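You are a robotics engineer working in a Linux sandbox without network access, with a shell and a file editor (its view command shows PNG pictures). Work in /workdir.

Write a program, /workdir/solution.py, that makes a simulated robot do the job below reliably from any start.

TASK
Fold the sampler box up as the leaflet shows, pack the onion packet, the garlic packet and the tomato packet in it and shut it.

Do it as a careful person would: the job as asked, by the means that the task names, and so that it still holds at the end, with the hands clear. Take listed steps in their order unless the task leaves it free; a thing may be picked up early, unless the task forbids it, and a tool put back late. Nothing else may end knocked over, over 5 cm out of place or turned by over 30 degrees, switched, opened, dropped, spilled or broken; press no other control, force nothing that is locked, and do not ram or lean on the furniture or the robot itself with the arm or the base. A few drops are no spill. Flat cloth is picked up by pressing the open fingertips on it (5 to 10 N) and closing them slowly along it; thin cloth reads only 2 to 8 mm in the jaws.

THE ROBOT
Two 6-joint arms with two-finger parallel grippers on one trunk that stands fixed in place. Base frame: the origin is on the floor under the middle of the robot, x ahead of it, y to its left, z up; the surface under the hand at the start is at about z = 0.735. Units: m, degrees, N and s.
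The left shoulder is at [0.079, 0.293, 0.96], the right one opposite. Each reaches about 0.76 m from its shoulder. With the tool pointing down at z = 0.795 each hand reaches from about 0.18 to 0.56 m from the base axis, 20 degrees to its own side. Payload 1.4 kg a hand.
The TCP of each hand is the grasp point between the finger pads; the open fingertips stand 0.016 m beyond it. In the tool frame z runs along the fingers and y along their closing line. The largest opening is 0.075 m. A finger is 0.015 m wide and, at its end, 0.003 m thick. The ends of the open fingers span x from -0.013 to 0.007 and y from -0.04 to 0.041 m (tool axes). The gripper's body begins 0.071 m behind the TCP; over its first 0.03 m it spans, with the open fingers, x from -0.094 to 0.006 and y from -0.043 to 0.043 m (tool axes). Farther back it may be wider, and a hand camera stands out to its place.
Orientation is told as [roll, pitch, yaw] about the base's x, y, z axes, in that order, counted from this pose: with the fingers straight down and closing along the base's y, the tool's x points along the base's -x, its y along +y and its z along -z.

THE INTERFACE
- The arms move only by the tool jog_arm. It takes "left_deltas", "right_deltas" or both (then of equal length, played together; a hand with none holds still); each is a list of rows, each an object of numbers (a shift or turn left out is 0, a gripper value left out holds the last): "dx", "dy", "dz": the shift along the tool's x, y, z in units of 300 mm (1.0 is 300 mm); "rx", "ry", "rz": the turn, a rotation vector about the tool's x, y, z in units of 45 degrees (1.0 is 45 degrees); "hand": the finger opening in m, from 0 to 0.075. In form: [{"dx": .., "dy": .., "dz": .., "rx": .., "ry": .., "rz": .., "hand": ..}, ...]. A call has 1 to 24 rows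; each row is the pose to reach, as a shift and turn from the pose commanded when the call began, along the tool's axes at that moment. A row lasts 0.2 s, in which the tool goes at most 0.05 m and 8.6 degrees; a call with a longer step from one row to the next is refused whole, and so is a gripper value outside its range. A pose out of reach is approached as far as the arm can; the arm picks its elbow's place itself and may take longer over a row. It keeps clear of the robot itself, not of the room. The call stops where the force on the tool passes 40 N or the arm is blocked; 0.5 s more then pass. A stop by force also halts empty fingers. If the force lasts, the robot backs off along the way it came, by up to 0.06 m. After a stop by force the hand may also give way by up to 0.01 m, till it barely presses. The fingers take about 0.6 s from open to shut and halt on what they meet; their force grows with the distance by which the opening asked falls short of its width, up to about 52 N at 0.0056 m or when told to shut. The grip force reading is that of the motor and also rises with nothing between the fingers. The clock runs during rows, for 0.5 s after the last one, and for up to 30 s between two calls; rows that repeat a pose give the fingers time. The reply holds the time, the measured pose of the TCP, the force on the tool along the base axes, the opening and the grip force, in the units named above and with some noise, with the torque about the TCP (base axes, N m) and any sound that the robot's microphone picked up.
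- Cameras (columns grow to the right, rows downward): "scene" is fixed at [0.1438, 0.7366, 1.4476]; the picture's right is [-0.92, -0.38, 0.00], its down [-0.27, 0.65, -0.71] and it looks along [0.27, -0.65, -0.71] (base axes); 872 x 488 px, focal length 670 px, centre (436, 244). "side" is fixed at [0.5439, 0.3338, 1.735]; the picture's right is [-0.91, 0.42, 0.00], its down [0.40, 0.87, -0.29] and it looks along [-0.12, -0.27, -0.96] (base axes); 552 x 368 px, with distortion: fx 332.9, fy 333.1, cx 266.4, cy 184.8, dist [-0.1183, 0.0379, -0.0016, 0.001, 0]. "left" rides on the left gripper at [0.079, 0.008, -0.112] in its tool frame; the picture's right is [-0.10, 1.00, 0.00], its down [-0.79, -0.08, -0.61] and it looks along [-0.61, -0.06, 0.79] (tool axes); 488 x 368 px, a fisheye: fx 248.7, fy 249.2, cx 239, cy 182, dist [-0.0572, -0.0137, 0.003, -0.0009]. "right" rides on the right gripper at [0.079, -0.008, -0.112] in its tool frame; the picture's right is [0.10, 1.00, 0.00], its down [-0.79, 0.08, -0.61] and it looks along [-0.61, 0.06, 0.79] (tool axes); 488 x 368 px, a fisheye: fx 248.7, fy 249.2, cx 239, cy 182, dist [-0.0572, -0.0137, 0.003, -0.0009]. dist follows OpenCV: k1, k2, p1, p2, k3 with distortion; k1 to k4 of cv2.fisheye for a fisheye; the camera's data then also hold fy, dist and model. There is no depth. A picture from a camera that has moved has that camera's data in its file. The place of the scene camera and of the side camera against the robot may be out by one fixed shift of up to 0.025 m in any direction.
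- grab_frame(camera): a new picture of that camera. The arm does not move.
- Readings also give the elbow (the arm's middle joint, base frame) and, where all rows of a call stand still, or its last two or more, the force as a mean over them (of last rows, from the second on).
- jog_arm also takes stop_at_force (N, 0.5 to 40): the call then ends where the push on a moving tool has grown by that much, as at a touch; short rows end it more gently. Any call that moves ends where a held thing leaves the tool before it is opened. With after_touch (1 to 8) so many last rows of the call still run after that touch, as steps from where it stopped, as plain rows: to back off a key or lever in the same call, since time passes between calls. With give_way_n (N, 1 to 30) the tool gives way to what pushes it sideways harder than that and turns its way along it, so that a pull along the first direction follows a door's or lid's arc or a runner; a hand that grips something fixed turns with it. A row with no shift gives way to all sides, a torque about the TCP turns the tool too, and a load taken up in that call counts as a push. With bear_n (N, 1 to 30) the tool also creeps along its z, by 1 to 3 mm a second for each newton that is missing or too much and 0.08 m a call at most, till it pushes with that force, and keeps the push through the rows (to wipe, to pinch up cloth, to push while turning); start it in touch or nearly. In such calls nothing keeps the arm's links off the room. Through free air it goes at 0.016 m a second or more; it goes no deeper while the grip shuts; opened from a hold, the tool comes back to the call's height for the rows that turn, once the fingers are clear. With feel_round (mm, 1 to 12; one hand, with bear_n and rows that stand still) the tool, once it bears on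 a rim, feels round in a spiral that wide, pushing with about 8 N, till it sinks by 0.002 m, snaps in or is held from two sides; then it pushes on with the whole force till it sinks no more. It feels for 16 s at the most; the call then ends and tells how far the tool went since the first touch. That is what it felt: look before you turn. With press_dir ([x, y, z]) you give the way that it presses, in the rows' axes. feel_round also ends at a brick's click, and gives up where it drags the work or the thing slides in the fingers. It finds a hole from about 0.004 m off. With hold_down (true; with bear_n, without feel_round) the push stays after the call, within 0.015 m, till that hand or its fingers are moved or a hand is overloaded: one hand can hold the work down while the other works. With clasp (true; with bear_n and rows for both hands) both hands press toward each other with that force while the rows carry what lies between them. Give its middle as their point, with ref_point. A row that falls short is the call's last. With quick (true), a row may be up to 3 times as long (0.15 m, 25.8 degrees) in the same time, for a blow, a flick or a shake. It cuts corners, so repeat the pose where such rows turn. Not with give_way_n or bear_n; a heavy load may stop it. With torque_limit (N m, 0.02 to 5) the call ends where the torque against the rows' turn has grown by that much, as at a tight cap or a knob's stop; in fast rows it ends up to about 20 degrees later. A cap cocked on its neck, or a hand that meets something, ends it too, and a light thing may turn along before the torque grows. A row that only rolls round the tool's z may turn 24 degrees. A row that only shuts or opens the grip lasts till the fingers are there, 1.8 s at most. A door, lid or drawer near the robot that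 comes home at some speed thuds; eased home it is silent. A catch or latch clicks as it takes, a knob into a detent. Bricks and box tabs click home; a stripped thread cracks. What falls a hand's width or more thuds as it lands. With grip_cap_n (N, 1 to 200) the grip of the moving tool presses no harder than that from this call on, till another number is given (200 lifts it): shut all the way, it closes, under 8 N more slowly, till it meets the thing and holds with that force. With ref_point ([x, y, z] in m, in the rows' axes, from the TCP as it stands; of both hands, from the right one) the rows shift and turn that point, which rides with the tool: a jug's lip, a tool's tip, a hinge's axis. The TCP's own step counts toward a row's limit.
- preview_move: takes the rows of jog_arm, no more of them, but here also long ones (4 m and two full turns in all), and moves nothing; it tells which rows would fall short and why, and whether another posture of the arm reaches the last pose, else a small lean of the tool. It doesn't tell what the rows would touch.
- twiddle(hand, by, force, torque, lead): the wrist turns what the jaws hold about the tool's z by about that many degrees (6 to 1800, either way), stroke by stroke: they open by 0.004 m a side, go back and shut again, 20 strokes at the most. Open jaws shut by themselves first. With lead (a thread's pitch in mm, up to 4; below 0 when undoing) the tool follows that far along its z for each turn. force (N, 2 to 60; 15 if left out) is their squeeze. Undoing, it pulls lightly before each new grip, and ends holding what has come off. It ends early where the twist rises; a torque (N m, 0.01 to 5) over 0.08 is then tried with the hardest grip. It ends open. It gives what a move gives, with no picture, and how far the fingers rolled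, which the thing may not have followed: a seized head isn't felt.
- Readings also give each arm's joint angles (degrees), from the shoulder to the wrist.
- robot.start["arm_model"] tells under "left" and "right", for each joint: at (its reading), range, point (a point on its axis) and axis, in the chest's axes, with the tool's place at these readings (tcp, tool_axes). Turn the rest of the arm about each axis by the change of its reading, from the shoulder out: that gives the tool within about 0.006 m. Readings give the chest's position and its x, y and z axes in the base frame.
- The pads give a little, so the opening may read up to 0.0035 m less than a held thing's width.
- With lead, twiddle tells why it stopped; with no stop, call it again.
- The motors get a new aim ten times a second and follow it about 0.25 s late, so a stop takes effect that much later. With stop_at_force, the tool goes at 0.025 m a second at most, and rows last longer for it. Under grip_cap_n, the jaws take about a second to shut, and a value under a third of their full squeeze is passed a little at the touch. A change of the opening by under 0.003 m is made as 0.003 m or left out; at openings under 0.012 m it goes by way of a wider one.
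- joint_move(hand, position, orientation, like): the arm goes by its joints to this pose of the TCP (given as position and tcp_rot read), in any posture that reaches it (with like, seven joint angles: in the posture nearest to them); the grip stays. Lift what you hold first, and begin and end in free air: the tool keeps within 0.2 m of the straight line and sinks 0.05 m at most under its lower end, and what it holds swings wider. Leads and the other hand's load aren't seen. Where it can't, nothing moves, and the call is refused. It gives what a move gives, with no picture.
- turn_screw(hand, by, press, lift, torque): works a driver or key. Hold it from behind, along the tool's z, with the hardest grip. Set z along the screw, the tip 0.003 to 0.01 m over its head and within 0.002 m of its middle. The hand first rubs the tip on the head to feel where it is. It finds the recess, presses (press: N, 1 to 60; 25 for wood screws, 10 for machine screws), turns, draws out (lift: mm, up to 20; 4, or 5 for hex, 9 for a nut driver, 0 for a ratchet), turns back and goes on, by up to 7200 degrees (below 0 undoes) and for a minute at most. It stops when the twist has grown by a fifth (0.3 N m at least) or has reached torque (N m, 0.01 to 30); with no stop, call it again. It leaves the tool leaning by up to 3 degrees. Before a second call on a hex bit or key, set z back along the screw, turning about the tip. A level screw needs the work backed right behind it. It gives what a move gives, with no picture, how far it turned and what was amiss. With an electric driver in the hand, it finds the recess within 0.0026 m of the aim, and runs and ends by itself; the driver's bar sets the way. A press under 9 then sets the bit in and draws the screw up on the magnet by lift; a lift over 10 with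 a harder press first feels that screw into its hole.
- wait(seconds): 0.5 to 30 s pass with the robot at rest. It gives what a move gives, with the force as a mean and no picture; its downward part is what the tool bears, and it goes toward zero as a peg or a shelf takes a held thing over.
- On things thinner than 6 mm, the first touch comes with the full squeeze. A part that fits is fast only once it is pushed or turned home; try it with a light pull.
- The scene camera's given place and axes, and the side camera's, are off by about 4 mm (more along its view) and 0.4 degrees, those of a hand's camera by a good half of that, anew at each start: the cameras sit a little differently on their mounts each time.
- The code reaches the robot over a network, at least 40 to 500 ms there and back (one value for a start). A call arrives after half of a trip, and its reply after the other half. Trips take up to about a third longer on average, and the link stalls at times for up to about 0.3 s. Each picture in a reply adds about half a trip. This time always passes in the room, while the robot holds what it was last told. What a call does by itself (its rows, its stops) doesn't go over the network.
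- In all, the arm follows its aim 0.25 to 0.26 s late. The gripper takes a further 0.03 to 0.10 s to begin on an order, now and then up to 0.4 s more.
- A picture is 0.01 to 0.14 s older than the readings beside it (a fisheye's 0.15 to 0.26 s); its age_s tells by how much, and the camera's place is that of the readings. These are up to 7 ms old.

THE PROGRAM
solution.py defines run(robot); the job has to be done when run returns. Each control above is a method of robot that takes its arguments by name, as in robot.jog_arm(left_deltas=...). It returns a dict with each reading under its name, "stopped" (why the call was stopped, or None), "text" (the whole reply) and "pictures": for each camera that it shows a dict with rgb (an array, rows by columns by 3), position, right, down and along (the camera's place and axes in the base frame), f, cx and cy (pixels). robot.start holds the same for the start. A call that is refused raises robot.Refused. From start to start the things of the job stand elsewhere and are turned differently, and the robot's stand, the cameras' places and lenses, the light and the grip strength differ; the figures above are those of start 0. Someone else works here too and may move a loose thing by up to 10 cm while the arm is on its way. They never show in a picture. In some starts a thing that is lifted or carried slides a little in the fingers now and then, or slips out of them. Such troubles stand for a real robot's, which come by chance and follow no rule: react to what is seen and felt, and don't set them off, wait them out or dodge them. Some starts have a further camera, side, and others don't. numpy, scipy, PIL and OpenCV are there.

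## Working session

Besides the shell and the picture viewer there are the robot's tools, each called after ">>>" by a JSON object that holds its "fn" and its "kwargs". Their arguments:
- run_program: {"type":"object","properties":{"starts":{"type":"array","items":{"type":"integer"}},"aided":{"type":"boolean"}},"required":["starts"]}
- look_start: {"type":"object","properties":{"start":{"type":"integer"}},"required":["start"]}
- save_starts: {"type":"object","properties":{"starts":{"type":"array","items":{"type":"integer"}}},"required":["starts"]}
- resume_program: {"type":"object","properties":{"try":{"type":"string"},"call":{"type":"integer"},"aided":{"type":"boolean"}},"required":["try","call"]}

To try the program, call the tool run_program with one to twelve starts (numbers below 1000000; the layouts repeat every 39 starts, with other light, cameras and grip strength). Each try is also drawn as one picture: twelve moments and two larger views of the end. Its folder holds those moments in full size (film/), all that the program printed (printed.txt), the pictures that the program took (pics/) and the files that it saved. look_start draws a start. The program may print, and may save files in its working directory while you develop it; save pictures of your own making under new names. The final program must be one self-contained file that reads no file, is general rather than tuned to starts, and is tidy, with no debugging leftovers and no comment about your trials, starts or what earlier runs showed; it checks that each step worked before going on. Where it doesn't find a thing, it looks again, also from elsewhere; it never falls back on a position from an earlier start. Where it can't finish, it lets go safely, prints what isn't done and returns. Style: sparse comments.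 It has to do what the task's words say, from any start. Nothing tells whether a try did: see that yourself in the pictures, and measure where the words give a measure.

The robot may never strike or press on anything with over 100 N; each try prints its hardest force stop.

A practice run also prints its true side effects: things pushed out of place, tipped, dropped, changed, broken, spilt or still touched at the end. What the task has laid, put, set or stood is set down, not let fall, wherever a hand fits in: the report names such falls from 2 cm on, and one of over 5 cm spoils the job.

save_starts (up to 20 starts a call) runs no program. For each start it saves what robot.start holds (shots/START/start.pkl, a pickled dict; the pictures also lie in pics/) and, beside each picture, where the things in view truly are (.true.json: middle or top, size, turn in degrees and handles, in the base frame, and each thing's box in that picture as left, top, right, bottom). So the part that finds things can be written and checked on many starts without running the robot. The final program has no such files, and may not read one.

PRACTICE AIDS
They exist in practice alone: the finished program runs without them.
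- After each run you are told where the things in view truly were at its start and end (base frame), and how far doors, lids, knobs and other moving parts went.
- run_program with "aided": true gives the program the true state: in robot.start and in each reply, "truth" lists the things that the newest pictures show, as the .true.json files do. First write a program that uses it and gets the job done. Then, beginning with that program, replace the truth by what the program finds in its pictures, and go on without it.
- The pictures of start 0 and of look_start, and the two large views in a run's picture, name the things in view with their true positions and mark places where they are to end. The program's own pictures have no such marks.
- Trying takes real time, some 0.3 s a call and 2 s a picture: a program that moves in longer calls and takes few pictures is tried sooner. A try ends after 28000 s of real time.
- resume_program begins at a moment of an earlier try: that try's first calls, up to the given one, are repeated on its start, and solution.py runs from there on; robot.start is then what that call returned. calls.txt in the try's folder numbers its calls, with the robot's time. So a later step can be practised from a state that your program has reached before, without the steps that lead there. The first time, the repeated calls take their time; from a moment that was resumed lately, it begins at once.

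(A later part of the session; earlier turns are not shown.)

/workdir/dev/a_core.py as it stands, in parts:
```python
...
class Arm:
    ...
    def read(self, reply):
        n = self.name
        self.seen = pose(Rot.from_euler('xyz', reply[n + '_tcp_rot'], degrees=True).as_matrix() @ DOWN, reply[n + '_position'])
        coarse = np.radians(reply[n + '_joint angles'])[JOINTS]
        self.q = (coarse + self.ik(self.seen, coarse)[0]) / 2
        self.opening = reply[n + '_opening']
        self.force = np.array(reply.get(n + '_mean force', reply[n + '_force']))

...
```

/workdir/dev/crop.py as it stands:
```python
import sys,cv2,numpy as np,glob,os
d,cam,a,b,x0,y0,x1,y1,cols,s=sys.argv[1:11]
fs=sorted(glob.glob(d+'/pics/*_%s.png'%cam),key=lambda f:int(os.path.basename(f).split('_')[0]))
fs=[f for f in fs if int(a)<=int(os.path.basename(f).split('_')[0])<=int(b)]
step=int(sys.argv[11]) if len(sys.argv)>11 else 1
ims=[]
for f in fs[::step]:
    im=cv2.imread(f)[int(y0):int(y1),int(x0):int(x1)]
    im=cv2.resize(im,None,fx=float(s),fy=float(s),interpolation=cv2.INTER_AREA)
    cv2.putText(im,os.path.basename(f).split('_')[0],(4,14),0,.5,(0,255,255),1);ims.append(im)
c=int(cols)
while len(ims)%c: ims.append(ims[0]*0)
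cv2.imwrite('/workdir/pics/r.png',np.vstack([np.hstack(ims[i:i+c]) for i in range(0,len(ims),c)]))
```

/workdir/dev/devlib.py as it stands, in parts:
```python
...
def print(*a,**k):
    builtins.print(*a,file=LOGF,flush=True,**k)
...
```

View /workdir/pics/r.png

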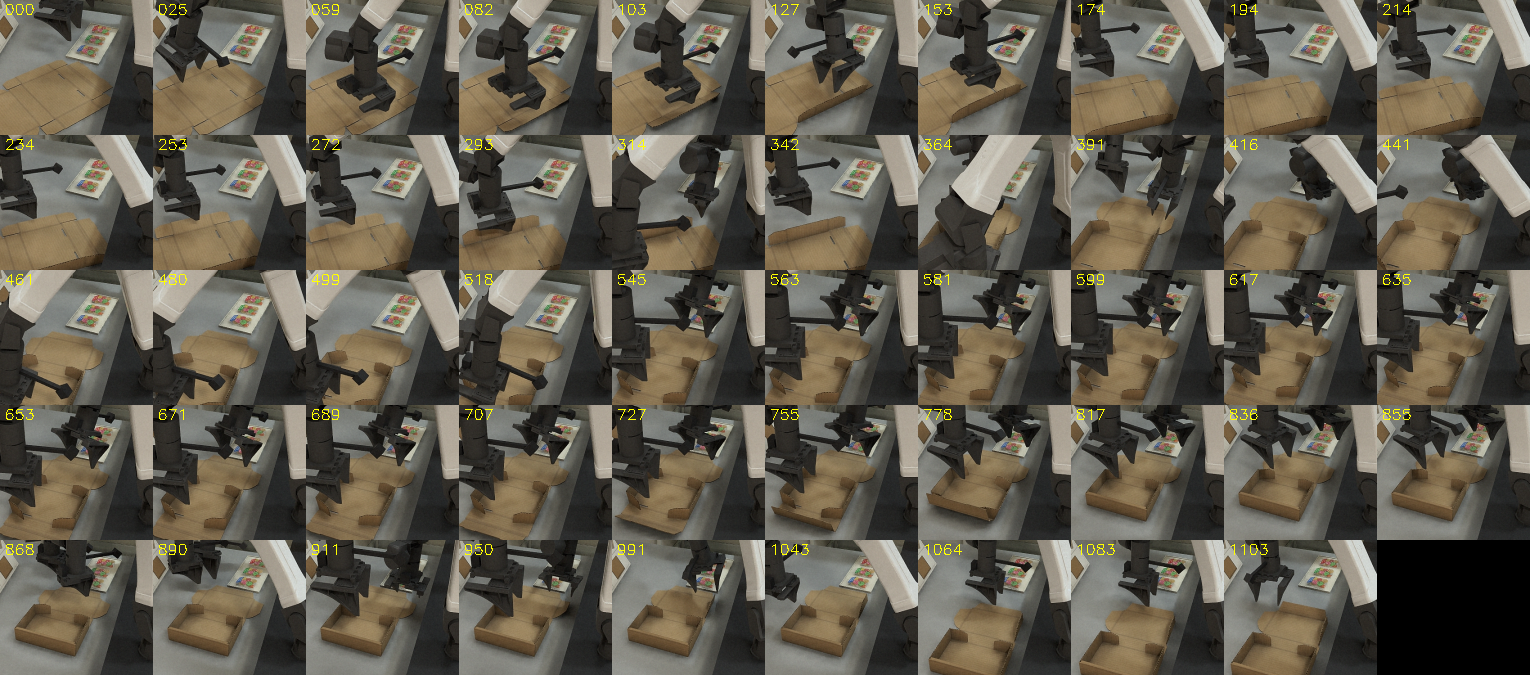

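```bash
cd /workdir/runs/111_start400031/pics && python3 /workdir/dev/crop.py /workdir/runs/111_start400031 scene 740 895 260 100 640 440 5 0.8 1; sed -n 1,290p /workdir/dev/d_moves.py
```

```text
# ---------------------------------------------------------------- strokes
# A stroke is a list of Legs. It is laid out for a box at the origin, and begins and ends in free air.

class Leg(list):
    """Ways that are run in one go. `rest`: seconds to stay after them; `finds`: the range in which the opening must
    then lie; `unless(rig, arm)`: whether to leave them out; `firm`: press harder, by up to that many newtons, or
    softer, until the hand is where it should be."""

    def __init__(self, ways, rest=0, finds=None, unless=None, firm=0, **options):
        super().__init__(ways)
        self.rest, self.finds, self.unless, self.firm, self.options = rest, finds, unless, firm, options


def leaning(frame, yaw, out=0, side=0):
    """Tool axes for fingers that point down a frame's z, with the hand leaning toward its y and its x."""
    turn = np.radians(yaw)
    return frame[:3, :3] @ axes([-np.tan(np.radians(side)), -np.tan(np.radians(out)), -1], [np.cos(turn), np.sin(turn), 0])


def tipped(R, point, local=TIP):
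    return pose(R, point - R @ local)


def standing(R, point, jaw=0.0):
    """Tool pose with the fingertips over a point and the lowest of them at its height."""
    T = tipped(R, point)
    return shifted(T, EZ * (point[2] - carry(T, skin(jaw))[..., 2].min(-1))[..., None])


def touching(R, point, direction, jaw=0.0, finger=0):
    """Tool pose at which a fingertip, or both, coming along a direction meet a point."""
    tips = skin(jaw, finger)[skin(jaw, finger)[:, 2] > 0.01] @ R.T
    weights = np.exp((tips @ direction - (tips @ direction).max()) / 0.0005)
    return pose(R, point - weights @ tips / weights.sum())


def fingertip(jaw, finger):
    return TIP + EY * finger * jaw / 2


class Nip:
    """One fingertip stands on the card behind a crease while the other finger draws the panel up toward it."""

    def __init__(self, box, name, R, spot, stand):
        self.box, self.name, self.R, self.stand = box, name, R, stand
        self.C = box.crease(name)
        self.finger, self.foot = -int(np.sign(R[:, 1] @ self.C[:3, 1])), carry(self.C, [spot, -stand, HALF])

    def way(self, jaw, lean, angle, down, inward=0, lift=0, **more):
        jaw = round(min(jaw, 0.075), 4)
        tip = fingertip(jaw, self.finger)
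        T = tipped(rot(self.C[:3, 0], lean) @ self.R, self.foot, tip)
        T[2, 3] += self.foot[2] - carry(T, skin(jaw, self.finger))[:, 2].min()
        force = -down * EZ - inward * self.C[:3, 1]
        return Way(T, jaw, force, self.box.bent({self.name: angle}), tip, torque=self.C[:3, 0] * lift * jaw, **more)

    def stroke(self, lean, lift, legs):
        angle, last, tip = self.box.angles[self.name], legs[-1][-1], fingertip(0.075, self.finger)
        touch = self.way(0.075, lean, angle, 3, 0, 0.4 * lift, speed=0.015)
        opened = Way(tipped(last.T[:3, :3], carry(last.T, last.at), tip), 0.075, -6 * EZ, last.box, tip)
        return [Leg([touch.free(0.014 * EZ)], speed=0.1), Leg([touch, self.way(0.075, lean, angle, 14, 0, 1.5 * lift)], speed=0.08), *legs,
                Leg([opened, touch.but(torque=0, speed=None), touch.free(0.014 * EZ)], speed=0.1, turn=50, squeeze=200)]


def break_crease(box, name, R, spot):
    """A lying panel is caught by its edge, and rises as the hand leans over."""
    depth, long = PANELS[name].depth, name in ('lid flap', 'inner wall')
    nip, ways = Nip(box, name, R, spot, 0.066 - depth), []
    catch = [nip.way(0.066, -2.6, 0, 14, 2, -5, order=0.057), nip.way(0.066, -2.6, 0, 22, 5, -4, order=0.054)]
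    for angle, share in ((5, 0.6), (15, 1), (25, 0.8), (35, 0.3), (43, 0.1)):
        x, z = nip.stand + depth * np.cos(np.radians(angle)), depth * np.sin(np.radians(angle)) - 2 * HALF
        ways.append(nip.way(np.hypot(x, z), np.degrees(np.arctan2(z, x)), angle, 21 - angle / 12, 5, share * (7 if long else 4.5), order=0.054))
    return nip.stroke(-2.3, -3.3, [Leg(catch, squeeze=15 if long else 12, closing=0.015), Leg(ways, turn=18)])


def fold_over(box, name, R, spot, top, lean=0.66):
    """The pad gets behind a raised panel, and the closing jaws lay it over unless its edge would jam on the pad."""
    depth, rest, long = PANELS[name].depth, np.radians(box.angles[name]), name in ('lid flap', 'inner wall')
    first = np.interp(box.angles[name], [35, 80], [-0.04, 0.25])
    stand = min(0.05, (0.069 - depth * np.cos(rest - first)) / np.cos(first))
    last = np.arcsin(min(lean, 0.62 * depth / stand))
    nip, grasp, ways = Nip(box, name, R, spot, stand), depth * np.sin(rest - first) - stand * np.sin(first), []
    for lean in np.linspace(first, last, 5):
        across = np.arcsin(min(0.9, (grasp + stand * np.sin(lean)) / depth))
        jaw = stand * np.cos(lean) + depth * np.cos(across)
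        ways.append(nip.way(jaw, np.degrees(lean), np.degrees(lean + across), 18, 2.5, 1, order=jaw - 0.006))
    legs = [Leg(ways, speed=0.05, turn=20, squeeze=11 if long else 8, closing=0.03)]
    if across > 0.93:
        angle = np.radians(top)
        jaw = (HALF + stand * np.sin(angle) + 0.0035 * np.cos(angle)) / np.sin(angle - last) - 0.001
        final = nip.way(jaw, np.degrees(last), top, 17, 2.5) if stand > 0.8 * depth else ways[-1].but(order=jaw)
        legs.append(Leg([final], rest=3, squeeze=16 if long else 12, closing=0.03))
    return nip.stroke(np.degrees(first), -1.0 * (first < 0), legs)


def nips(stroke, box, name, *more):
    C = box.crease(name)
    return [((side / 40) ** 2 + abs(spot) * 3, stroke(box, name, leaning(C, yaw, 0, side), spot, *more))
            for yaw in (0, 180) for side in (0, -12, 12, -24, 24) for spot in ((0,) if 'wing' in name else (0, -0.025, 0.025))]


def grasp(box, name, point, tilt, flip):
    """Tool pose that has a panel between the pads at a point of the blank, the fingers tilted off the panel's way down."""
    panel = PANELS[name]
    down = -(PANELS[panel.parent] if 'ear' in name else panel).out
    along = rot(EZ, tilt) @ down
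    return box.frames[name] @ pose(axes(along, flip * np.cross(EZ, along)), mm(*point, 0))


def leading(ways, jaws, squeeze, back=(), **options):
    """Take a panel at the first Way, lead it through the others and then through `back`, and let go."""
    def gripping(ways):
        return [way.but(jaw=0.003, order=0) for way in ways]

    def above(way, distance):
        return way.free(distance * unit(EZ - way.T[:3, 1] * way.T[2, 1]))
    first, last = ways[0].free().but(jaw=jaws[0]), [*ways, *back][-1].free().but(jaw=jaws[1])
    return [Leg([above(first, 0.04)], speed=0.1), Leg([first]), Leg(gripping([first]), 1, (0.001, 0.014), squeeze=squeeze),
            Leg(gripping(ways[1:]), 1 if back else 0, **options), *([Leg(gripping(back))] if back else []),
            Leg([last, last, above(last, 0.035)], speed=0.1, squeeze=200)]


def twist_ear(box, name, radius, tilts, flip, top):
    side, s, f = PANELS[name].parent, np.sign(PANELS[name].hinge[0]), PANELS[name].out[1]
    ways, states = [], np.linspace((87, box.angles[name], tilts[0]), (87, top, tilts[1]), 9)
    states[0, 0] = max(box.angles[side], 76)
    for lean, angle, tilt in states:
        bent = box.bent({side: lean, name: angle})
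        ways.append(Way(grasp(bent, name, (s * 129, f * (65.7 + radius)), s * f * tilt, flip), box=bent))
    ways[0].box = box
    return leading(ways, (0.036, 0.022), 15, [w for w in ways[::-1] if w.box.angles[name] > 0.6 * top - 5])


def push_ear(box, name, R, top):
    """Closed fingers lead an ear round its crease, and back again until it is at rest."""
    side, s, f = PANELS[name].parent, np.sign(PANELS[name].hinge[0]), PANELS[name].out[1]
    finger = (skin(0) - TIP) @ R.T
    finger = finger[finger[:, 2] < 0.024]
    middle = finger[finger[:, 2] > 0.018].mean(0) * [1, 1, 0]

    def way(angle, off=0.0):
        bent = box.bent({side: np.interp(angle, [0, 60, 120], [max(box.angles[side], 80), 88, 87]), name: angle})
        F = bent.frames[name]
        point, n = carry(F, mm(s * 130, f * 101, -1.5)), unit(-F[:3, 2] * [1, 1, 0])
        point[2] = TABLE + 0.024
        return Way(tipped(R, point - middle + n * (off - ((finger - middle) @ n).min())), box=bent)
    rest = box.angles[name]
    start, end = way(rest, 0.012), way(0.6 * top - 5, 0.008)
    return [Leg([start.free(0.035 * EZ)], speed=0.1), Leg([start]), Leg([way(a) for a in np.linspace(rest, top, 9)], 1, speed=0.05),
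            Leg([way(a) for a in np.linspace(top, 0.6 * top - 5, 4)[1:-1]] + [end, end.free(0.035 * EZ)], speed=0.08)]


def lift_front(box, spot, tilt, flip, upright):
    """The raised inner wall is gripped and carried along until the front wall stands."""
    def way(front, slope, push):
        bent = box.bent({'front wall': front, 'wall top': slope - front, 'inner wall': 0})
        T, F = grasp(bent, 'inner wall', (spot, -155), tilt, flip), bent.frames['front wall']
        return Way(T, force=F[:3, 2] * push, box=bent, at=carry(inv(T) @ F, mm(spot, -116, 0)))
    start = box.angles['front wall']
    ways = [way(front, np.interp(front, [start, start + 20], [max(box.slope('inner wall'), 70), upright]), 5 * (front > start))
            for front in np.linspace(start, 90, 8)]
    return leading(ways, (0.05, 0.035), 25, [way(50, upright - 15, 0)], speed=0.05)


def hanging(box):
    return box.slope('inner wall') - box.angles['front wall'] > 80


def roll_front(box, spot, side, yaw):
    """One finger pushes the inner wall up, over and down; then the jaws close on both walls and draw the tabs down.
    Where the inner wall already hangs over, the other finger first pushes the front wall up, and in the end the hand
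    tips along the wall until its heel presses on the wall's top."""
    C = box.crease('front wall')
    finger, heel = -int(np.sign(leaning(C, yaw)[:, 1] @ C[:3, 1])), -np.sign(leaning(C, yaw)[0, 0])
    spot -= 42 * heel * hanging(box)

    def way(front, top, inner, radius, lean, jaw=None, inward=0, down=0, off=0, **more):
        bent = box.bent({'front wall': front, 'wall top': top, 'inner wall': inner})
        point = carry(bent.frames['inner wall'], mm(spot, -123 - radius, -1.5 - off))
        jaw = round(point[1] + 0.0705, 4) if jaw is None else jaw
        R, tip = rot(C[:3, 0], -lean) @ leaning(C, yaw, 0, side), fingertip(jaw, finger)
        return Way(tipped(R, point, tip), jaw, inward * EY - down * EZ, bent, tip, **more)

    def shove(front, lean, jaw=0.075):
        bent = box.bent({'front wall': front})
        R, tip = rot(C[:3, 0], -lean) @ leaning(C, yaw, 0, side), fingertip(jaw, -finger)
        return Way(tipped(R, carry(bent.frames['front wall'], mm(spot, -106, -2.5)), tip), jaw, 4 * EY, bent, tip)

    def heeled(z, force, order, tilt=31):
        T = tipped(rot(EY, heel * tilt) @ leaning(C, yaw), mm(heel * 77, -65.5, z + 11) + TABLE * EZ, HEEL)
        return Way(T, 0.01, -force * EZ, box.bent(dict.fromkeys(NAMES, 0)), HEEL, order=order)

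    def closed(rig, arm):
        return 0.004 < arm.opening < 0.012

    def clicked(rig, arm):
        return rig.clicks
    front, top, wide = box.angles['front wall'], box.slope('inner wall') - box.angles['front wall'], 0 if hanging(box) else 0.012
    over = [way(89, 92, 10, 32, 5, 0.048 + wide, 1, 6), way(89, 95, 22, 32, 3, 0.045 + wide, 0, 6), way(89, 95, 36, 32, 0, 0.045 + wide, -2, 6)]
    down = [way(89, 96, 52, 32, 0, 0.04 + wide / 2, -4, 5), way(89, 96, 60, 33, 0, 0.035, -4, 5)]
    high, middle, low = (way(90, 90, 90, radius, 0, order=0) for radius in (32, 37, 42))
    lower = [leg for w in (middle, low) for leg in (Leg([w.but(force=-13 * EZ), w], unless=closed, squeeze=7), Leg([w], 1, unless=closed, squeeze=200))]
    clear, drawn = way(90, 90, 90, 33, 0, 0.03, off=10), low.but(force=-23 * EZ)
    if hanging(box):
        start, lean = shove(front, 30).free(-0.018 * EY), np.interp(top, [80, 120], [36, 22])
        up = [shove(front, 30), shove(max(front, 70), 30), shove(89, lean), shove(89, lean, 0.055)]
        over = [w for w in over if w.box.slope('inner wall') > top + 98] or over[-1:]
        end = [Leg([high], 0, (0.004, 0.014)), Leg([high.but(order=0.009), heeled(63, 2, 0.009, 27), heeled(57, 3, 0.009)], turn=20),
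               *(Leg([heeled(57, 3, 0)] * 5 + [heeled(57, 3, order)] * 4 + [heeled(55, force, order)], 1, unless=clicked, speed=0.03)
                 for order, force in ((0.0097, 22), (0.0092, 27), (0.0095, 27))), Leg([heeled(57, 0, 0.0095)])]
        clear = heeled(57, 0, None).but(jaw=0.026)
    else:
        start = way(front, top, 0, 22, 26, 0.05, off=24)
        up = [way(front, top, 0, 22, 26, 0.05), way(max(front + 4, 62), top + 8, 2, 22, 22, 0.05, 1), way(80, max(top + 12, 50), 5, 24, 16, 0.05, 1.5, 1),
              way(88, max(top + 14, 62), 6, 28, 10, 0.055, 1.5, 3), way(89, max(top + 16, 75), 9, 32, 7, 0.06, 1.5, 4)]
        end = [Leg([drawn], 1, (0.004, 0.014), squeeze=11), Leg([low, low.but(order=0.009), high.but(order=0.009)], unless=clicked, squeeze=200),
               Leg([high], 1, unless=clicked), Leg([drawn], 1, unless=clicked, squeeze=13), Leg([low])]
    return [Leg([start.free(0.04 * EZ)], speed=0.1), Leg([start]), Leg(up, speed=0.04), Leg(over, firm=4, speed=0.04),
            Leg(down, firm=4, speed=0.04), Leg([way(90, 96, 60, 33, 0, None, -1, 1, order=0)], 1, speed=0.03, squeeze=14, closing=0.03),
            Leg([high], 0.5, speed=0.03, squeeze=28), Leg([high] * 4, 1, squeeze=200), *lower, *end,
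            Leg([clear, clear, clear.free(0.045 * EZ)], speed=0.1, squeeze=200)]


def press(box, R, point, force, seconds=0.5, above=0.015):
    way = Way(standing(R, point + TABLE * EZ), box=box)
    return [Leg([way.free(above * EZ)], speed=0.1), Leg([way.but(force=-3 * EZ, speed=0.015)]), Leg([way.but(force=-force * EZ)], seconds),
            Leg([way, way.free((above + 0.005) * EZ)])]


def lift_lid(box, name, top, tilts, flip):
    """The lid is lifted by a wing, and the back wall with it."""
    s, ways = np.sign(PANELS[name].hinge[0]), []
    for angle, tilt in np.linspace((box.angles['back wall'], tilts[0]), (top, tilts[1]), 10):
        bent = box.bent({'back wall': angle})
        ways.append(Way(grasp(bent, name, (s * 120, 193), s * tilt, flip), force=2 * bent.frames['lid'][:3, 2], box=bent))
    return leading(ways, (0.04, 0.035), 15, [w.free() for w in ways[::-1] if w.box.angles['back wall'] > 0.55 * top - 9])


def behind_lid(box, R, spot, back, lid, push=0.0, off=0.0, jaw=0.0, **more):
    """The foremost finger bears on the lid from behind: on its far edge, and farther down its face as it leans over."""
    bent, finger = box.bent({'back wall': back, 'lid': lid}), -int(np.sign(R[1, 1])) if jaw else 0
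    F, P, tip = bent.frames['lid'], skin(jaw, finger) @ R.T, fingertip(jaw, finger)
    if back + lid > 80:
        point = carry(F, mm(spot, np.interp(back + lid, [105, 145] if lid < 40 else [100, 128], [209, 175]), -1.5) - off * EZ)
        return Way(touching(R, point, F[:3, 2], jaw, finger), jaw, push * F[:3, 2], bent, tip, **more)
    edge = carry(F, mm(spot, 244, -1.5))
    T = tipped(R, edge, tip)
    T[1:3, 3] = edge[1] + off - P[P[:, 2] < P[:, 2].min() + 0.035, 1].min(), max(edge[2] - 0.035, TABLE + 0.01) - P[:, 2].min()
    return Way(T, jaw, -push * EY, bent, tip, **more)


def push_back(box, R, spot):
    """Closed fingers push the lid on until the back wall stands."""
    back, lid = box.angles['back wall'], box.angles['lid']
    start, end = behind_lid(box, R, spot, back, lid, off=0.036), behind_lid(box, R, spot, 42, 5, off=0.025)
    return [Leg([start.free(0.045 * EZ)], speed=0.1), Leg([start]),
            Leg([behind_lid(box, R, spot, b, l, 2) for b, l in np.linspace((back, lid), (90, 16), 8)], 1.5, speed=0.05),
            Leg([behind_lid(box, R, spot, b, 8) for b in (80, 66, 52)] + [end, end.free(0.045 * EZ)])]


def drag(box, R, point, shifts):
    """The card follows a pressing fingertip by about four fifths of its way."""
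    first = Way(standing(R, point + TABLE * EZ), box=box)
    ways = [Way(shifted(first.T, d / 0.8), 0, 4 * unit(shifts[-1]) - 13 * EZ, Box(shifted(box.T, d), box.angles)) for d in shifts[1:]]
    return [Leg([first.free(0.015 * EZ)], speed=0.1), Leg([first.but(force=-3 * EZ, speed=0.015), first.but(force=-13 * EZ)]),
            Leg(ways, speed=0.05), Leg([ways[-1].free(), ways[-1].free(0.02 * EZ)])]


def taking(yaw, tilt, skew=0, side=0):
    """Tool pose on a packet, in axes at the middle of its underside with x across it."""
    return standing(rot(EZ, skew) @ rot(EY, side) @ rot(EX, tilt) @ leaning(np.eye(4), yaw), mm(0, 0, 3 - abs(side) / 4), 0.052)


def lay_packet(box, grip, yaw, slot, stacked):
    """The outer packets go down on the floor; the middle one as far as the fingers can follow it between them."""
    def way(x, z):
        return Way(pose(rot(EY, -slot / 7) @ rot(EZ, yaw), mm(x, 8, 3 + z) + TABLE * EZ) @ grip, 0.052, box=box, order=0)
    entry, depth = 0.85 * slot, 19 if stacked else 3 if abs(slot) > 30 else 9
    loose = way(slot, depth + 2).but(jaw=0.056, order=None)
    return [Leg([way(entry, 58)], speed=0.08), Leg([way(entry, 25)]), Leg([way(slot, max(14, depth)), way(slot, depth)], speed=0.03),
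            Leg([loose, loose, loose.free(mm(-slot / 12, 0, 48))], speed=0.04)]


def shut_lid(box, spot, side, yaw, rise):
    """One hand, `rise` mm higher than reckoned, lays the lid over, its other finger behind the back wall, and presses it down.
    The second hand backs the box at first; then it bears on the flap and leads it in behind the front wall.
    A lid that has lost its spring would not follow the finger back up, so its flap is turned in where it stands."""
    back, lid, flap = (box.angles[name] for name in ('back wall', 'lid', 'lid flap'))
```

View /workdir/pics/r.png

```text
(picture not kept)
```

```bash
cat /workdir/dev/e_plan.py
```

```text
# ---------------------------------------------------------------- choosing strokes and places

def other(hand):
    return HANDS[1 - HANDS.index(hand)]


HOLD_AXES = [(0.0, leaning(np.eye(4), yaw)) for yaw in range(0, 360, 45)]
HOLD_AXES += [((lean / 75) ** 2, rot(EZ, way) @ leaning(np.eye(4), yaw, lean))
              for lean in (18, 35) for way in range(0, 360, 45) for yaw in range(0, 360, 45)]


class Holds:
    """Poses at which the second hand may pin the card down with a force, or else stand in the way of the box."""

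    def __init__(self, poses, costs, down):
        self.poses, self.costs, self.down = np.array(poses), np.array(costs), down
        self.off = 0.012 * (EZ if down else -EY)

    def cleared(self, states):
        flat, hand = [n for n in NAMES if all(abs(b.angles.get(m, 0)) < 4 for b in states for m in lineage(n))], balls(self.poses, 0)
        clear = np.min([off_card(box, hand[..., :3], HAND[:, 3], flat + ([] if self.down else STANDING)) for box in states], 0)
        tips = carry(self.poses, TIP)
        keep = (clear > 0.003) & ((np.min([PANELS[n].outside(tips) for n in flat], 0) < -0.008) | (not self.down))
        return Holds(self.poses[keep], (self.costs + np.maximum(1 - clear / 0.02, 0) ** 2 / 3)[keep], self.down)

    def beside(self, hold, way):
        """What the second hand does at a Way of the first: it stays, or touches the Way's (point, direction, force)."""
        if way.aid is None:
            return Way(hold, 0, -self.down * EZ - way.force * [0.4, 0.4, 0])
        point, direction, force = way.aid
        return Way(touching(hold[:3, :3], point + EX * carry(hold, TIP)[0], direction), 0, force)


def pins(xs, ys, down):
    R = np.array([R for _, R in HOLD_AXES])
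    return Holds(np.concatenate([standing(R, mm(x, y, 3) + TABLE * EZ) for x in xs for y in ys]),
                 [cost for cost, _ in HOLD_AXES] * len(xs) * len(ys), down)


def backstops():
    poses, costs = [], []
    for x, yaw, lean, side in itertools.product((-25, 0, 25), range(0, 360, 45), (6, 14), (-24, -12, 0, 12, 24)):
        R = leaning(np.eye(4), yaw, -lean, side)
        P = carry(touching(R, np.zeros(3), EY), skin(0))
        if P[P[:, 2] < 0.056, 1].max() < 0.009 and P[(P[:, 2] > 0.015) & (P[:, 2] < 0.025), 1].max() > -0.0025:
            poses.append(touching(rot(EX, 10) @ R, mm(x, -72.5, 36) + TABLE * EZ, EY))
            costs.append((side / 60) ** 2 + abs(x) / 200)
    return Holds(poses, costs, 0)


def crowding(between):
    return np.where(between > 0.009, np.maximum(1 - between / 0.06, 0) ** 2 + 50 * np.maximum(0.02 - between, 0), np.inf)


class Task:
    """Strokes that would each do one step, and the ways in which the other hand may hold the box meanwhile.
    `outward` is a direction that had better not point away from the arm; with `persist` a stroke goes on when the
    card slides between the fingers."""

    def __init__(self, touch, strokes, holds=None, hands=HANDS, outward=(0, 0, 0), persist=False):
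        self.name, self.hands, self.outward, self.persist, self.strokes, costs, keys = touch[0], hands, outward, persist, [], [], []
        for cost, legs in strokes:
            ways = [way for leg in legs for way in leg]
            clear = min(hand_off_card(w.box, w.T, w.jaw, touch=touch) for w in ways[1::2])
            if clear > 0.002:
                self.strokes.append(legs)
                costs.append(cost + 0.6 * max(1 - clear / 0.012, 0) ** 2)
                work = [way for leg in legs[2:-1] for way in leg]
                far = max(work, key=lambda w: gap(ways[1].T, w.T)[1] / 300 + gap(ways[1].T, w.T)[0])
                keys.append([ways[0].free(0.045 * EZ), ways[-1].free(0.035 * EZ), ways[1], work[len(work) // 4],
                             work[len(work) // 2], far, max(work, key=lambda w: np.linalg.norm(w.force))])
        self.costs, self.rated, self.pairs = np.array(costs), {}, {}
        self.T, self.wrench = (np.array([[getattr(w, k) for w in ways] for ways in keys]) for k in ('T', 'wrench'))
        if keys:
            self.jaws = np.array([min(w.jaw + 0.025, keys[0][2].jaw) for w in keys[0]])
            aided = [w for w in ways if w.aid]
            self.aided = aided and [max(aided, key=lambda w: w.aid[0][2]), max(aided, key=lambda w: np.linalg.norm(w.aid[2]))]
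            self.holds = holds and holds.cleared([w.box for w in keys[0][2:6]])

    def pair_costs(self, i):
        """What each hold costs beside one stroke, by the distance between the two hands."""
        if i not in self.pairs:
            between = apart(balls(self.holds.poses, 0), balls(self.T[i], self.jaws).reshape(-1, 4))
            self.pairs[i] = self.holds.costs + crowding(between)
        return self.pairs[i]

    def options(self, crew, place, limit=2.5):
        """For the box at a place: (cost, hand, stroke's number, hold) for the best few strokes, cheapest first."""
        G, found = planar(place), []
        for hand in self.hands if self.strokes else ():
            arm, T = crew.arms[hand], G @ self.T
            near = np.flatnonzero(posture(arm, T)[1].min(1) > 4)
            if not len(near):
                continue
            wrench = (self.wrench[near].reshape(-1, 3) @ G[:3, :3].T).reshape(len(near), -1, 6)
            costs, spheres = exerting(arm, T[near], wrench, self.jaws)
            costs = costs.max(1) + self.costs[near] + crew.table.hindrance(T[near], spheres[:, :, 0], self.jaws)
            radial = (T[near, 2, :3, 3] - arm.points[0]) * [2.5, 2.5, 0]
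            costs += np.maximum(radial @ G[:3, :3] @ self.outward, 0) * (radial ** 2).sum(1)
            ranks = [k for k in np.argsort(costs)[:12 if self.persist else 6] if costs[k] < limit]
            helper, holds = crew.arms[other(hand)], self.holds
            if not holds:
                parked = limb(helper, crew.parks[helper.name], 0.075)[1]
                found += [(costs[k], hand, near[k], None) for k in ranks if apart(spheres[k], parked).min() > 0.02]
            elif ranks and len(holds.poses):
                H = G @ holds.poses
                spare = np.minimum(posture(helper, H)[1], posture(helper, shifted(H, 0.06 * EZ))[1])
                reach = np.where(spare > 4, np.maximum(1 - spare / 25, 0) ** 2, np.inf)
                for k in ranks:
                    rough = reach + self.pair_costs(near[k])
                    few = np.r_[np.argsort(rough)[:12], np.argsort(rough)[12:84:2]]
                    few = few[rough[few] + costs[k] < min([limit] + [f[0] + 0.3 for f in found])]
                    if not len(few):
                        continue
                    effort, pinning = exerting(helper, H[few], np.r_[-1.15 * holds.down * EZ, 0, 0, 0], 0)
                    between = apart(pinning, np.swapaxes(spheres[k], 0, 1).reshape(2, -1, 4)).min(1)
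                    between = np.minimum(between, apart(limb(helper, shifted(H[few], 0.06 * EZ), 0)[1], spheres[k, :2, 0].reshape(-1, 4)))
                    for way in self.aided:
                        more, aiding = exerting(helper, G @ [holds.beside(holds.poses[j], way).T for j in few], np.r_[G[:3, :3] @ way.aid[2], 0, 0, 0], 0)
                        effort, between = np.maximum(effort, more), np.minimum(between, apart(aiding[:, 0], spheres[k, :, 0].reshape(-1, 4)))
                    total = costs[k] + effort + holds.costs[few] + crowding(between)
                    total += crew.table.hindrance(H[few, None], pinning[:, :1], 0)
                    found += [(total[j], hand, near[k], holds.poses[few[j]]) for j in np.argsort(total)[:2] if total[j] < limit]
        return sorted(found, key=lambda f: f[0])

    def cost(self, crew, place):
        key = tuple(np.round(place, 3))
        if key not in self.rated:
            self.rated[key] = min([f[0] for f in self.options(crew, place)], default=9.0)
        return self.rated[key]


class Packing(Task):
    """Laying a packet in the box, which has to stand clear of the hand that fetches it at the pose `take`."""

    def __init__(self, strokes, hand, packet, take):
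        super().__init__(['floor', 'left side', 'right side'], strokes, hands=[hand])
        self.take, self.fetching = take, shifted(packet @ take, np.outer([0, 0.04, 0.08], EZ))

    def options(self, crew, place, limit=2.5):
        spheres = limb(crew.arms[self.hands[0]], self.fetching, 0.075)[1]
        clear = arm_off_card(Box.lying(*place, crew.box.angles), self.fetching, 0.075, spheres).min() > 0.015
        return super().options(crew, place, limit) if clear else []


def nip_task(box, name, top):
    box, touch = box.home, [name, PANELS[name].parent]
    if name == 'inner wall':
        box, touch = box.bent({'wall top': 0, name: box.slope(name) - box.angles['front wall']}), touch + ['front wall']
    if box.angles[name] < 4.5:
        return Task(touch, nips(break_crease, box.bent({name: 0}), name), outward=0.6 * PANELS[name].out)
    milder = nips(fold_over, box, name, 130, 0.42) if 'side' in name and box.angles[name] < 62 else []
    return Task(touch, nips(fold_over, box, name, top) + [(cost + 0.6, legs) for cost, legs in milder], outward=0.25 * PANELS[name].out)


def ear_task(box, name, top):
    rest, radius, strokes = box.angles[name], 1000 * PANELS[name].depth - 11, []
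    if rest < 30:
        for end, a, b, flip in itertools.product((148, 125, 90) if 'back' in name else (125, 90), (-10, 20), (-10, 12, 30), (1, -1)):
            cost = (a / 70) ** 2 + (b / 80) ** 2 + abs(a - b) / 200 + max(125 - end, 0) / 60
            strokes.append((cost, twist_ear(box.home, name, radius, (a, b), flip, end)))
    else:
        strokes = [((lean / 45) ** 2, push_ear(box.home, name, rot(EZ, way) @ leaning(np.eye(4), yaw, lean), top))
                   for lean, way in [(0, 0)] + [(18, way) for way in range(0, 360, 90)] for yaw in range(0, 360, 45)]
    return Task([name], strokes, pins((-60, 0, 60), (-140, -95, -35, 35, 95, 150, 215), 14))


def lift_task(box):
    strokes = [((tilt / 60) ** 2 + abs(spot) / 300 + (100 - upright) / 80, lift_front(box.home, spot, tilt, flip, upright))
               for spot, tilt, flip, upright in itertools.product((-40, 0, 40), (-25, 0, 25), (1, -1), (85, 100))]
    return Task(['inner wall', 'wall top'], strokes, pins((-45, 0, 45), (-15, 12), 20))


def roll_task(box):
    spots, sides, ears = ((0,), range(-24, 25, 8), ['left front ear', 'right front ear']) if hanging(box) else ((-15, 0, 15), (-15, 0, 15), [])
    strokes = [((side / 45) ** 2 + abs(spot) / 300, roll_front(box.home, spot, side, yaw)) for spot in spots for side in sides for yaw in (0, 180)]
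    return Task([*FRONT, 'floor', *ears], strokes, pins((-68, -55, -30, 0, 30, 55, 68), (15, 40), 18), persist=True)


def click_task(box, y):
    return Task(FRONT, [((lean / 40) ** 2 + (side / 40) ** 2 + abs(x) / 300, press(box.home, leaning(np.eye(4), yaw, lean, side), mm(x, y, 50), 25))
                        for x, yaw, lean, side in itertools.product((-30, 0, 30), (90, 270), (0, 15, -15), (0, 15, -15))])


def back_task(box):
    holds = pins((-55, -20, 20, 55), (-15, 10, 35), 16)
    if box.slope('lid') > 12:
        return Task(['lid', 'lid flap'], [((lean / 80) ** 2 + (side / 40) ** 2 + abs(x) / 300, push_back(box.home, leaning(np.eye(4), yaw, lean, side), x))
                                          for x, yaw, lean, side in itertools.product((-30, 0, 30), (0, 180, 225, 270, 315), (18, 32), (0, 15, -15))], holds)
    strokes = [((75 - top) / 100 + (top + b - a) / 400, lift_lid(box.home, side + ' lid wing', top, (a, top + b), flip))
               for top, side, a, b, flip in itertools.product((75, 54), SIDES, (-25, -5, 15), (-45, -30, -15), (1, -1)) if top + b > a]
    return Task(['left lid wing', 'right lid wing'], strokes, holds)


def pack_tasks(crew, packet, slot, stacked):
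    """For each good grip on a packet, the task of laying it in the box. A packet taken askew turns to fit the jaws."""
    grips, tasks = [], []
    for (hand, arm), yaw, tilt in itertools.product(crew.arms.items(), (90, 270), (0, 14, -14, 28, -28, 40, -40, 48, -48)):
        skews = np.array(list(itertools.product((0, 12, -12, 24, -24), (0, 8, -8))))
        takes = np.array([taking(yaw, tilt, *skew) for skew in skews])
        T = np.stack([shifted(packet @ takes, z * EZ) for z in (0, 0.08)], 1)
        costs, spheres = exerting(arm, T, np.zeros(6), 0.075)
        costs = costs.max(1) + (tilt / 50) ** 2 + ((skews / [30, 12]) ** 2).sum(1)
        clear = (spheres[:, 0, 0, 9:19] @ [0, 0, 1, -1]).min(1) > packet[2, 3] + 0.008
        costs[~clear | (crew.table.overhead(spheres[:, 0, 0]) < 0)] = np.inf
        grips.append((costs.min(), hand, yaw, tilt, takes[costs.argmin()]))
    for cost, hand, yaw, tilt, take in sorted(grips, key=lambda grip: grip[0]):
        if cost < 4 and sum(task.hands == [hand] for task in tasks) < 4:
            strokes = [(min(cost, 1) / 2, lay_packet(crew.box.home, taking(yaw, tilt), turn, slot, stacked)) for turn in (0, 180)]
            task = Packing(strokes, hand, packet, take)
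            tasks += [task] if task.strokes else []
    return tasks


def shut_task(box, rise):
    strokes = [((side / 40) ** 2 + abs(x) / 300, shut_lid(box.home, x, side, yaw, rise))
               for x, yaw, side in itertools.product((-25, 0, 25), (0, 180), (0, 14, -14, 28, -28))]
    return Task(['lid', 'lid flap', 'back wall'], strokes, backstops(), persist=True)


def settle_task(box, seconds):
    strokes = [(cost + abs(x) / 300, press(box.home.bent({'lid': 95}), R, mm(x, -42, 44), 6, seconds, 0.035))
               for x in (-30, 0, 30) for cost, R in HOLD_AXES[:72:3]]
    return Task(['lid', 'lid flap'], strokes)


def pry_task(box):
    strokes = [(((lean - 32) / 20) ** 2 + (side / 40) ** 2 + abs(x) / 300, pry_lid(box.home, leaning(np.eye(4), yaw, -lean, side), x))
               for x, yaw, lean, side in itertools.product((-50, 0, 50), range(0, 181, 45), (22, 32), (0, 14, -14, 28, -28))]
    return Task(['lid flap', 'lid', *FRONT], strokes)


def handles(box):
    return [side for side in SIDES if box.angles[side + ' side'] > 55]


def slide_task(box, route):
    """Lead the box along a row of places by a raised side; until there is one, drag it under a fingertip."""
    G, strokes = inv(planar(box.place)), []
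    for side in handles(box):
        name = side + ' side'
        boxes = [Box(G @ Box.lying(*place).T, {**box.angles, name: 86}) for place in route]
        height = 139 if box.angles['back wall'] > 28 else 129  # over any packets
        for y, tilt, flip in itertools.product((-25, 0, 25), (-25, 0, 25), (1, -1)):
            ways = [Way(grasp(b, name, (SIDES[side] * height, y), tilt, flip), box=b) for b in boxes]
            strokes.append(((tilt / 70) ** 2 + abs(y) / 300, leading(ways, (0.044, 0.04), 25, speed=0.05, turn=20)))
    if strokes:
        return Task(['left side', 'right side'], strokes)
    shifts = (route - route[0])[::2] * [1, 1, 0] @ G[:3, :3].T
    strokes = [(cost + np.hypot(x, y) / 300, drag(box.home, R, mm(x, y, 3), shifts))
               for x, y in ((0, 0), (-60, 0), (60, 0), (0, -95), (0, 95), (0, 170)) for cost, R in HOLD_AXES[:72:3]]
    return Task(['floor', 'front wall', 'back wall', 'lid'], strokes)


COARSE = np.mgrid[0.31:0.54:0.035, -0.1:0.37:0.045, -180:180:18].reshape(3, -1).T, 0.022
FINE = np.mgrid[0.29:0.56:0.02, -0.1:0.42:0.025, -180:180:9].reshape(3, -1).T, 0.015
SHIFTS = np.mgrid[-0.12:0.13:0.03, -0.15:0.16:0.03, 0:1].reshape(3, -1).T


def shift_to(place, targets):
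    step = targets - place
    step[..., 2] = wrap(step[..., 2])
    return step


def route_to(table, box, target):
    """Places along which the box gets to a target without meeting anything, or None."""
    share, step = np.linspace(0, 1, 33)[:, None], shift_to(box.place, target)
    bows = np.array([(x, y, turn * step[2]) for x in (0, -0.035, 0.035, -0.07, -0.105) for y in (0, -0.04, 0.04, 0.09, 0.14) for turn in (0, -0.2, 0.2)])
    routes = box.place + share * step + np.sin(np.pi * share) * bows[:, None]
    room = table.clearance(box, routes)
    wanted = np.minimum(0.035, np.minimum(room[0, 0] + 0.1 * share[:, 0], room[0, -1] + 0.1 * share[::-1, 0]))
    lack = np.maximum(wanted - room, 0).max(1)
    best = (lack * 12 + np.hypot(bows[:, 0], bows[:, 1]) + 0.01 * (bows[:, 2] != 0)).argmin()
    return routes[best, ::4] if lack[best] < 0.014 else None


def stations(crew, tasks, limit, grid, margin):
    """Other places for the box at which one of the tasks costs less than the limit, the best for all of them first."""
    places = grid if handles(crew.box) else crew.box.place + SHIFTS
    places = places[crew.table.clearance(crew.box, places) > margin]
    step = shift_to(crew.box.place, places)
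    effort, found = np.hypot(step[:, 0], step[:, 1]) + (step[:, 2] / 130) ** 2, []
    for i in np.argsort(effort):
        while found and found[0][0] - 0.45 * len(tasks) < effort[i]:
            yield places[heapq.heappop(found)[1]]
        if 0.015 < effort[i] < 4 * (limit - 0.5):
            costs = np.array([task.cost(crew, places[i]) for task in tasks])
            best = costs.argmin()
            if costs[best] < limit:
                nearby = [tasks[best].cost(crew, places[i] + [0.008 * x, 0.008 * y, x * y]) for x, y in ((1, 0), (-1, 1), (-1, -1))]
                costs[best] = max(costs[best], min(max(nearby), costs[best] + 0.6) - 0.15)
            costs += crew.ill_luck(places[i]) / 4
            if costs.min() < limit:
                heapq.heappush(found, (effort[i] + np.minimum(costs, 1.4).sum() + max(costs.min() - 0.7, 0) * 2, i))
    yield from (places[i] for _, i in sorted(found))
```

```bash
cd /workdir/dev && cat > tray.py <<'E'
import sys,glob,os,json,cv2,numpy as np
B={};exec(''.join(open(f).read() for f in sorted(glob.glob('/workdir/dev/[a-g]_*.py'))),B)
print([k for k in ('Camera','Cam','View') if k in B])
E
python3 tray.py; sed -n '/- cameras/,$p' a_core.py; cat /workdir/runs/111_start400031/pics/760_scene.json; cat thaw2.py
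```

```text
['Camera']
# ---------------------------------------------------------------- cameras

class Camera:
    def __init__(self, shot, arm=None):
        self.rgb, self.arm = shot['rgb'], arm
        self.lens = {k: shot.get(k) for k in ('f', 'fy', 'cx', 'cy', 'dist', 'model')}
        R = Rot.from_matrix(np.column_stack([shot['right'], shot['down'], shot['along']])).as_matrix()
        self.T = pose(R, shot['position'])
        if arm is not None:
            self.mount = arm.seat @ inv(arm.seen) @ self.T
            self.q, self.T = arm.q, arm.tool @ self.mount
        self.filtered, self.links = None, []

    def pivot(self):
        return self.T[:3, 3] if self.arm is None else (self.T @ inv(self.mount))[:3, 3]

    def inside(self, u):
        height, width = self.rgb.shape[:2]
        ok = (u[..., 0] > 4) & (u[..., 0] < width - 5) & (u[..., 1] > 4) & (u[..., 1] < height - 5)
        if self.lens['model'] == 'fisheye':
            ok &= np.hypot(u[..., 0] - self.lens['cx'], u[..., 1] - self.lens['cy']) < 0.93 * self.lens['f']
        return ok

    def layers(self):
        """Log pictures of red over blue and of brightness, and where the robot is not in the way. Also finds the table's tint."""
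        if self.filtered is None:
            self.logs = logs = np.log(cv2.GaussianBlur(self.rgb.astype(np.float32), (0, 0), 0.7) + 4)
            warm, light = logs[..., 0] - logs[..., 2], logs.mean(-1)
            u = self.project(np.mgrid[0.3:0.75:0.01, -0.35:0.6:0.01, TABLE:TABLE + 0.5].reshape(3, -1).T)
            col, row = u[self.inside(u)].astype(int).T
            if len(col) < 50:
                row, col = np.mgrid[50:300:10, 100:400:10].reshape(2, -1)
            level = np.percentile(light[row, col], 75)
            lit, dark = light[row, col] > level - 0.65, light < level - 0.95
            self.neutral = np.percentile(warm[row, col][lit], 15) + 0.02
            self.grey = np.median(logs[row, col][lit & (warm[row, col] < self.neutral + 0.1)], 0)
            black = np.uint8(dark & (cv2.GaussianBlur(warm, (0, 0), 1) < self.neutral + 0.25))
            plain = 1 - np.float32(cv2.dilate(cv2.erode(black, None), None, iterations=4) * dark)
            for *centre, radius in self.links:
                depth = (centre - self.T[:3, 3]) @ self.T[:3, 2]
                if depth > 0.1:
                    cv2.circle(plain, tuple(map(int, self.project(centre))), int(1.1 * self.lens['f'] * radius / depth), 0, -1)
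            self.filtered = warm, light, plain
        return self.filtered

    def sample(self, P, layer):
        """Where a grid of points is in plain view, and what a layer has there."""
        u = self.project(P).astype(np.float32)
        plain, values = (cv2.remap(picture, u[..., 0], u[..., 1], cv2.INTER_LINEAR) for picture in (self.layers()[2], layer))
        return self.inside(u) & (plain > 0.5), values

    def inks(self):
        """How red, green and blue each pixel is; grey and card count as none of them."""
        self.layers()
        red, green, blue = np.moveaxis(self.logs - self.grey, -1, 0)
        hue = (red - green) - 0.7 * np.maximum(green - blue, 0)
        return np.clip(np.dstack([hue - 0.14, np.minimum(-hue - 0.14, green - blue), np.minimum(blue - red, blue - green) - 0.1]) / 0.12, 0, 1)

    def project(self, P):
        x, y, z = np.moveaxis((np.asarray(P) - self.T[:3, 3]) @ self.T[:3, :3], -1, 0)
        lens = self.lens
        if lens['model'] == 'fisheye':
            r = np.hypot(x, y) + 1e-12
            t, k = np.minimum(np.arctan2(r, z), 1.5), lens['dist']
            t2 = t * t
            g = t * (1 + t2 * (k[0] + t2 * (k[1] + t2 * (k[2] + t2 * k[3])))) / r
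            u, v = x * g, y * g
        else:
            z = np.maximum(z, 0.01)
            u, v = np.clip(x / z, -1.5, 1.5), np.clip(y / z, -1.5, 1.5)
            if lens['dist'] is not None:
                k1, k2, p1, p2, k3 = lens['dist']
                r2 = u * u + v * v
                g = 1 + r2 * (k1 + r2 * (k2 + r2 * k3))
                u, v = u * g + 2 * p1 * u * v + p2 * (r2 + 2 * u * u), v * g + p1 * (r2 + 2 * v * v) + 2 * p2 * u * v
        return np.stack([lens['f'] * u + lens['cx'], (lens['fy'] or lens['f']) * v + lens['cy']], -1)
{"position": [0.1166, 0.844, 1.3662], "right": [-0.9475, -0.3198, 0.0], "down": [-0.1867, 0.5531, -0.812], "along": [0.2597, -0.7693, -0.5837], "f": 644.1, "cx": 436.0, "cy": 244.0, "age_s": 0.071}# states for resuming tries of a final build, keyed by the left arm's model reading
from recal import *
import zlib
out={}
for run in sys.argv[1:]:
    r=Replay(run).load();j=r.job;edge,taken,tall=r.tab
    d={h:(a.offset.tolist(),a.seat.tolist()) for h,a in j.arms.items()}
    d.update(places={k:v.tolist() for k,v in j.rig.places.items()},edge=float(edge),tall=(260-tall.sum(0)).tolist(),low=zlib.compress(np.packbits(taken&~tall).tobytes()),scene=list(j.rig.robot.start['pictures']['scene']['position']),run=run)
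    out[run]=d
open('/workdir/dev/st.py','w').write('STATES=%r\n'%out)
```

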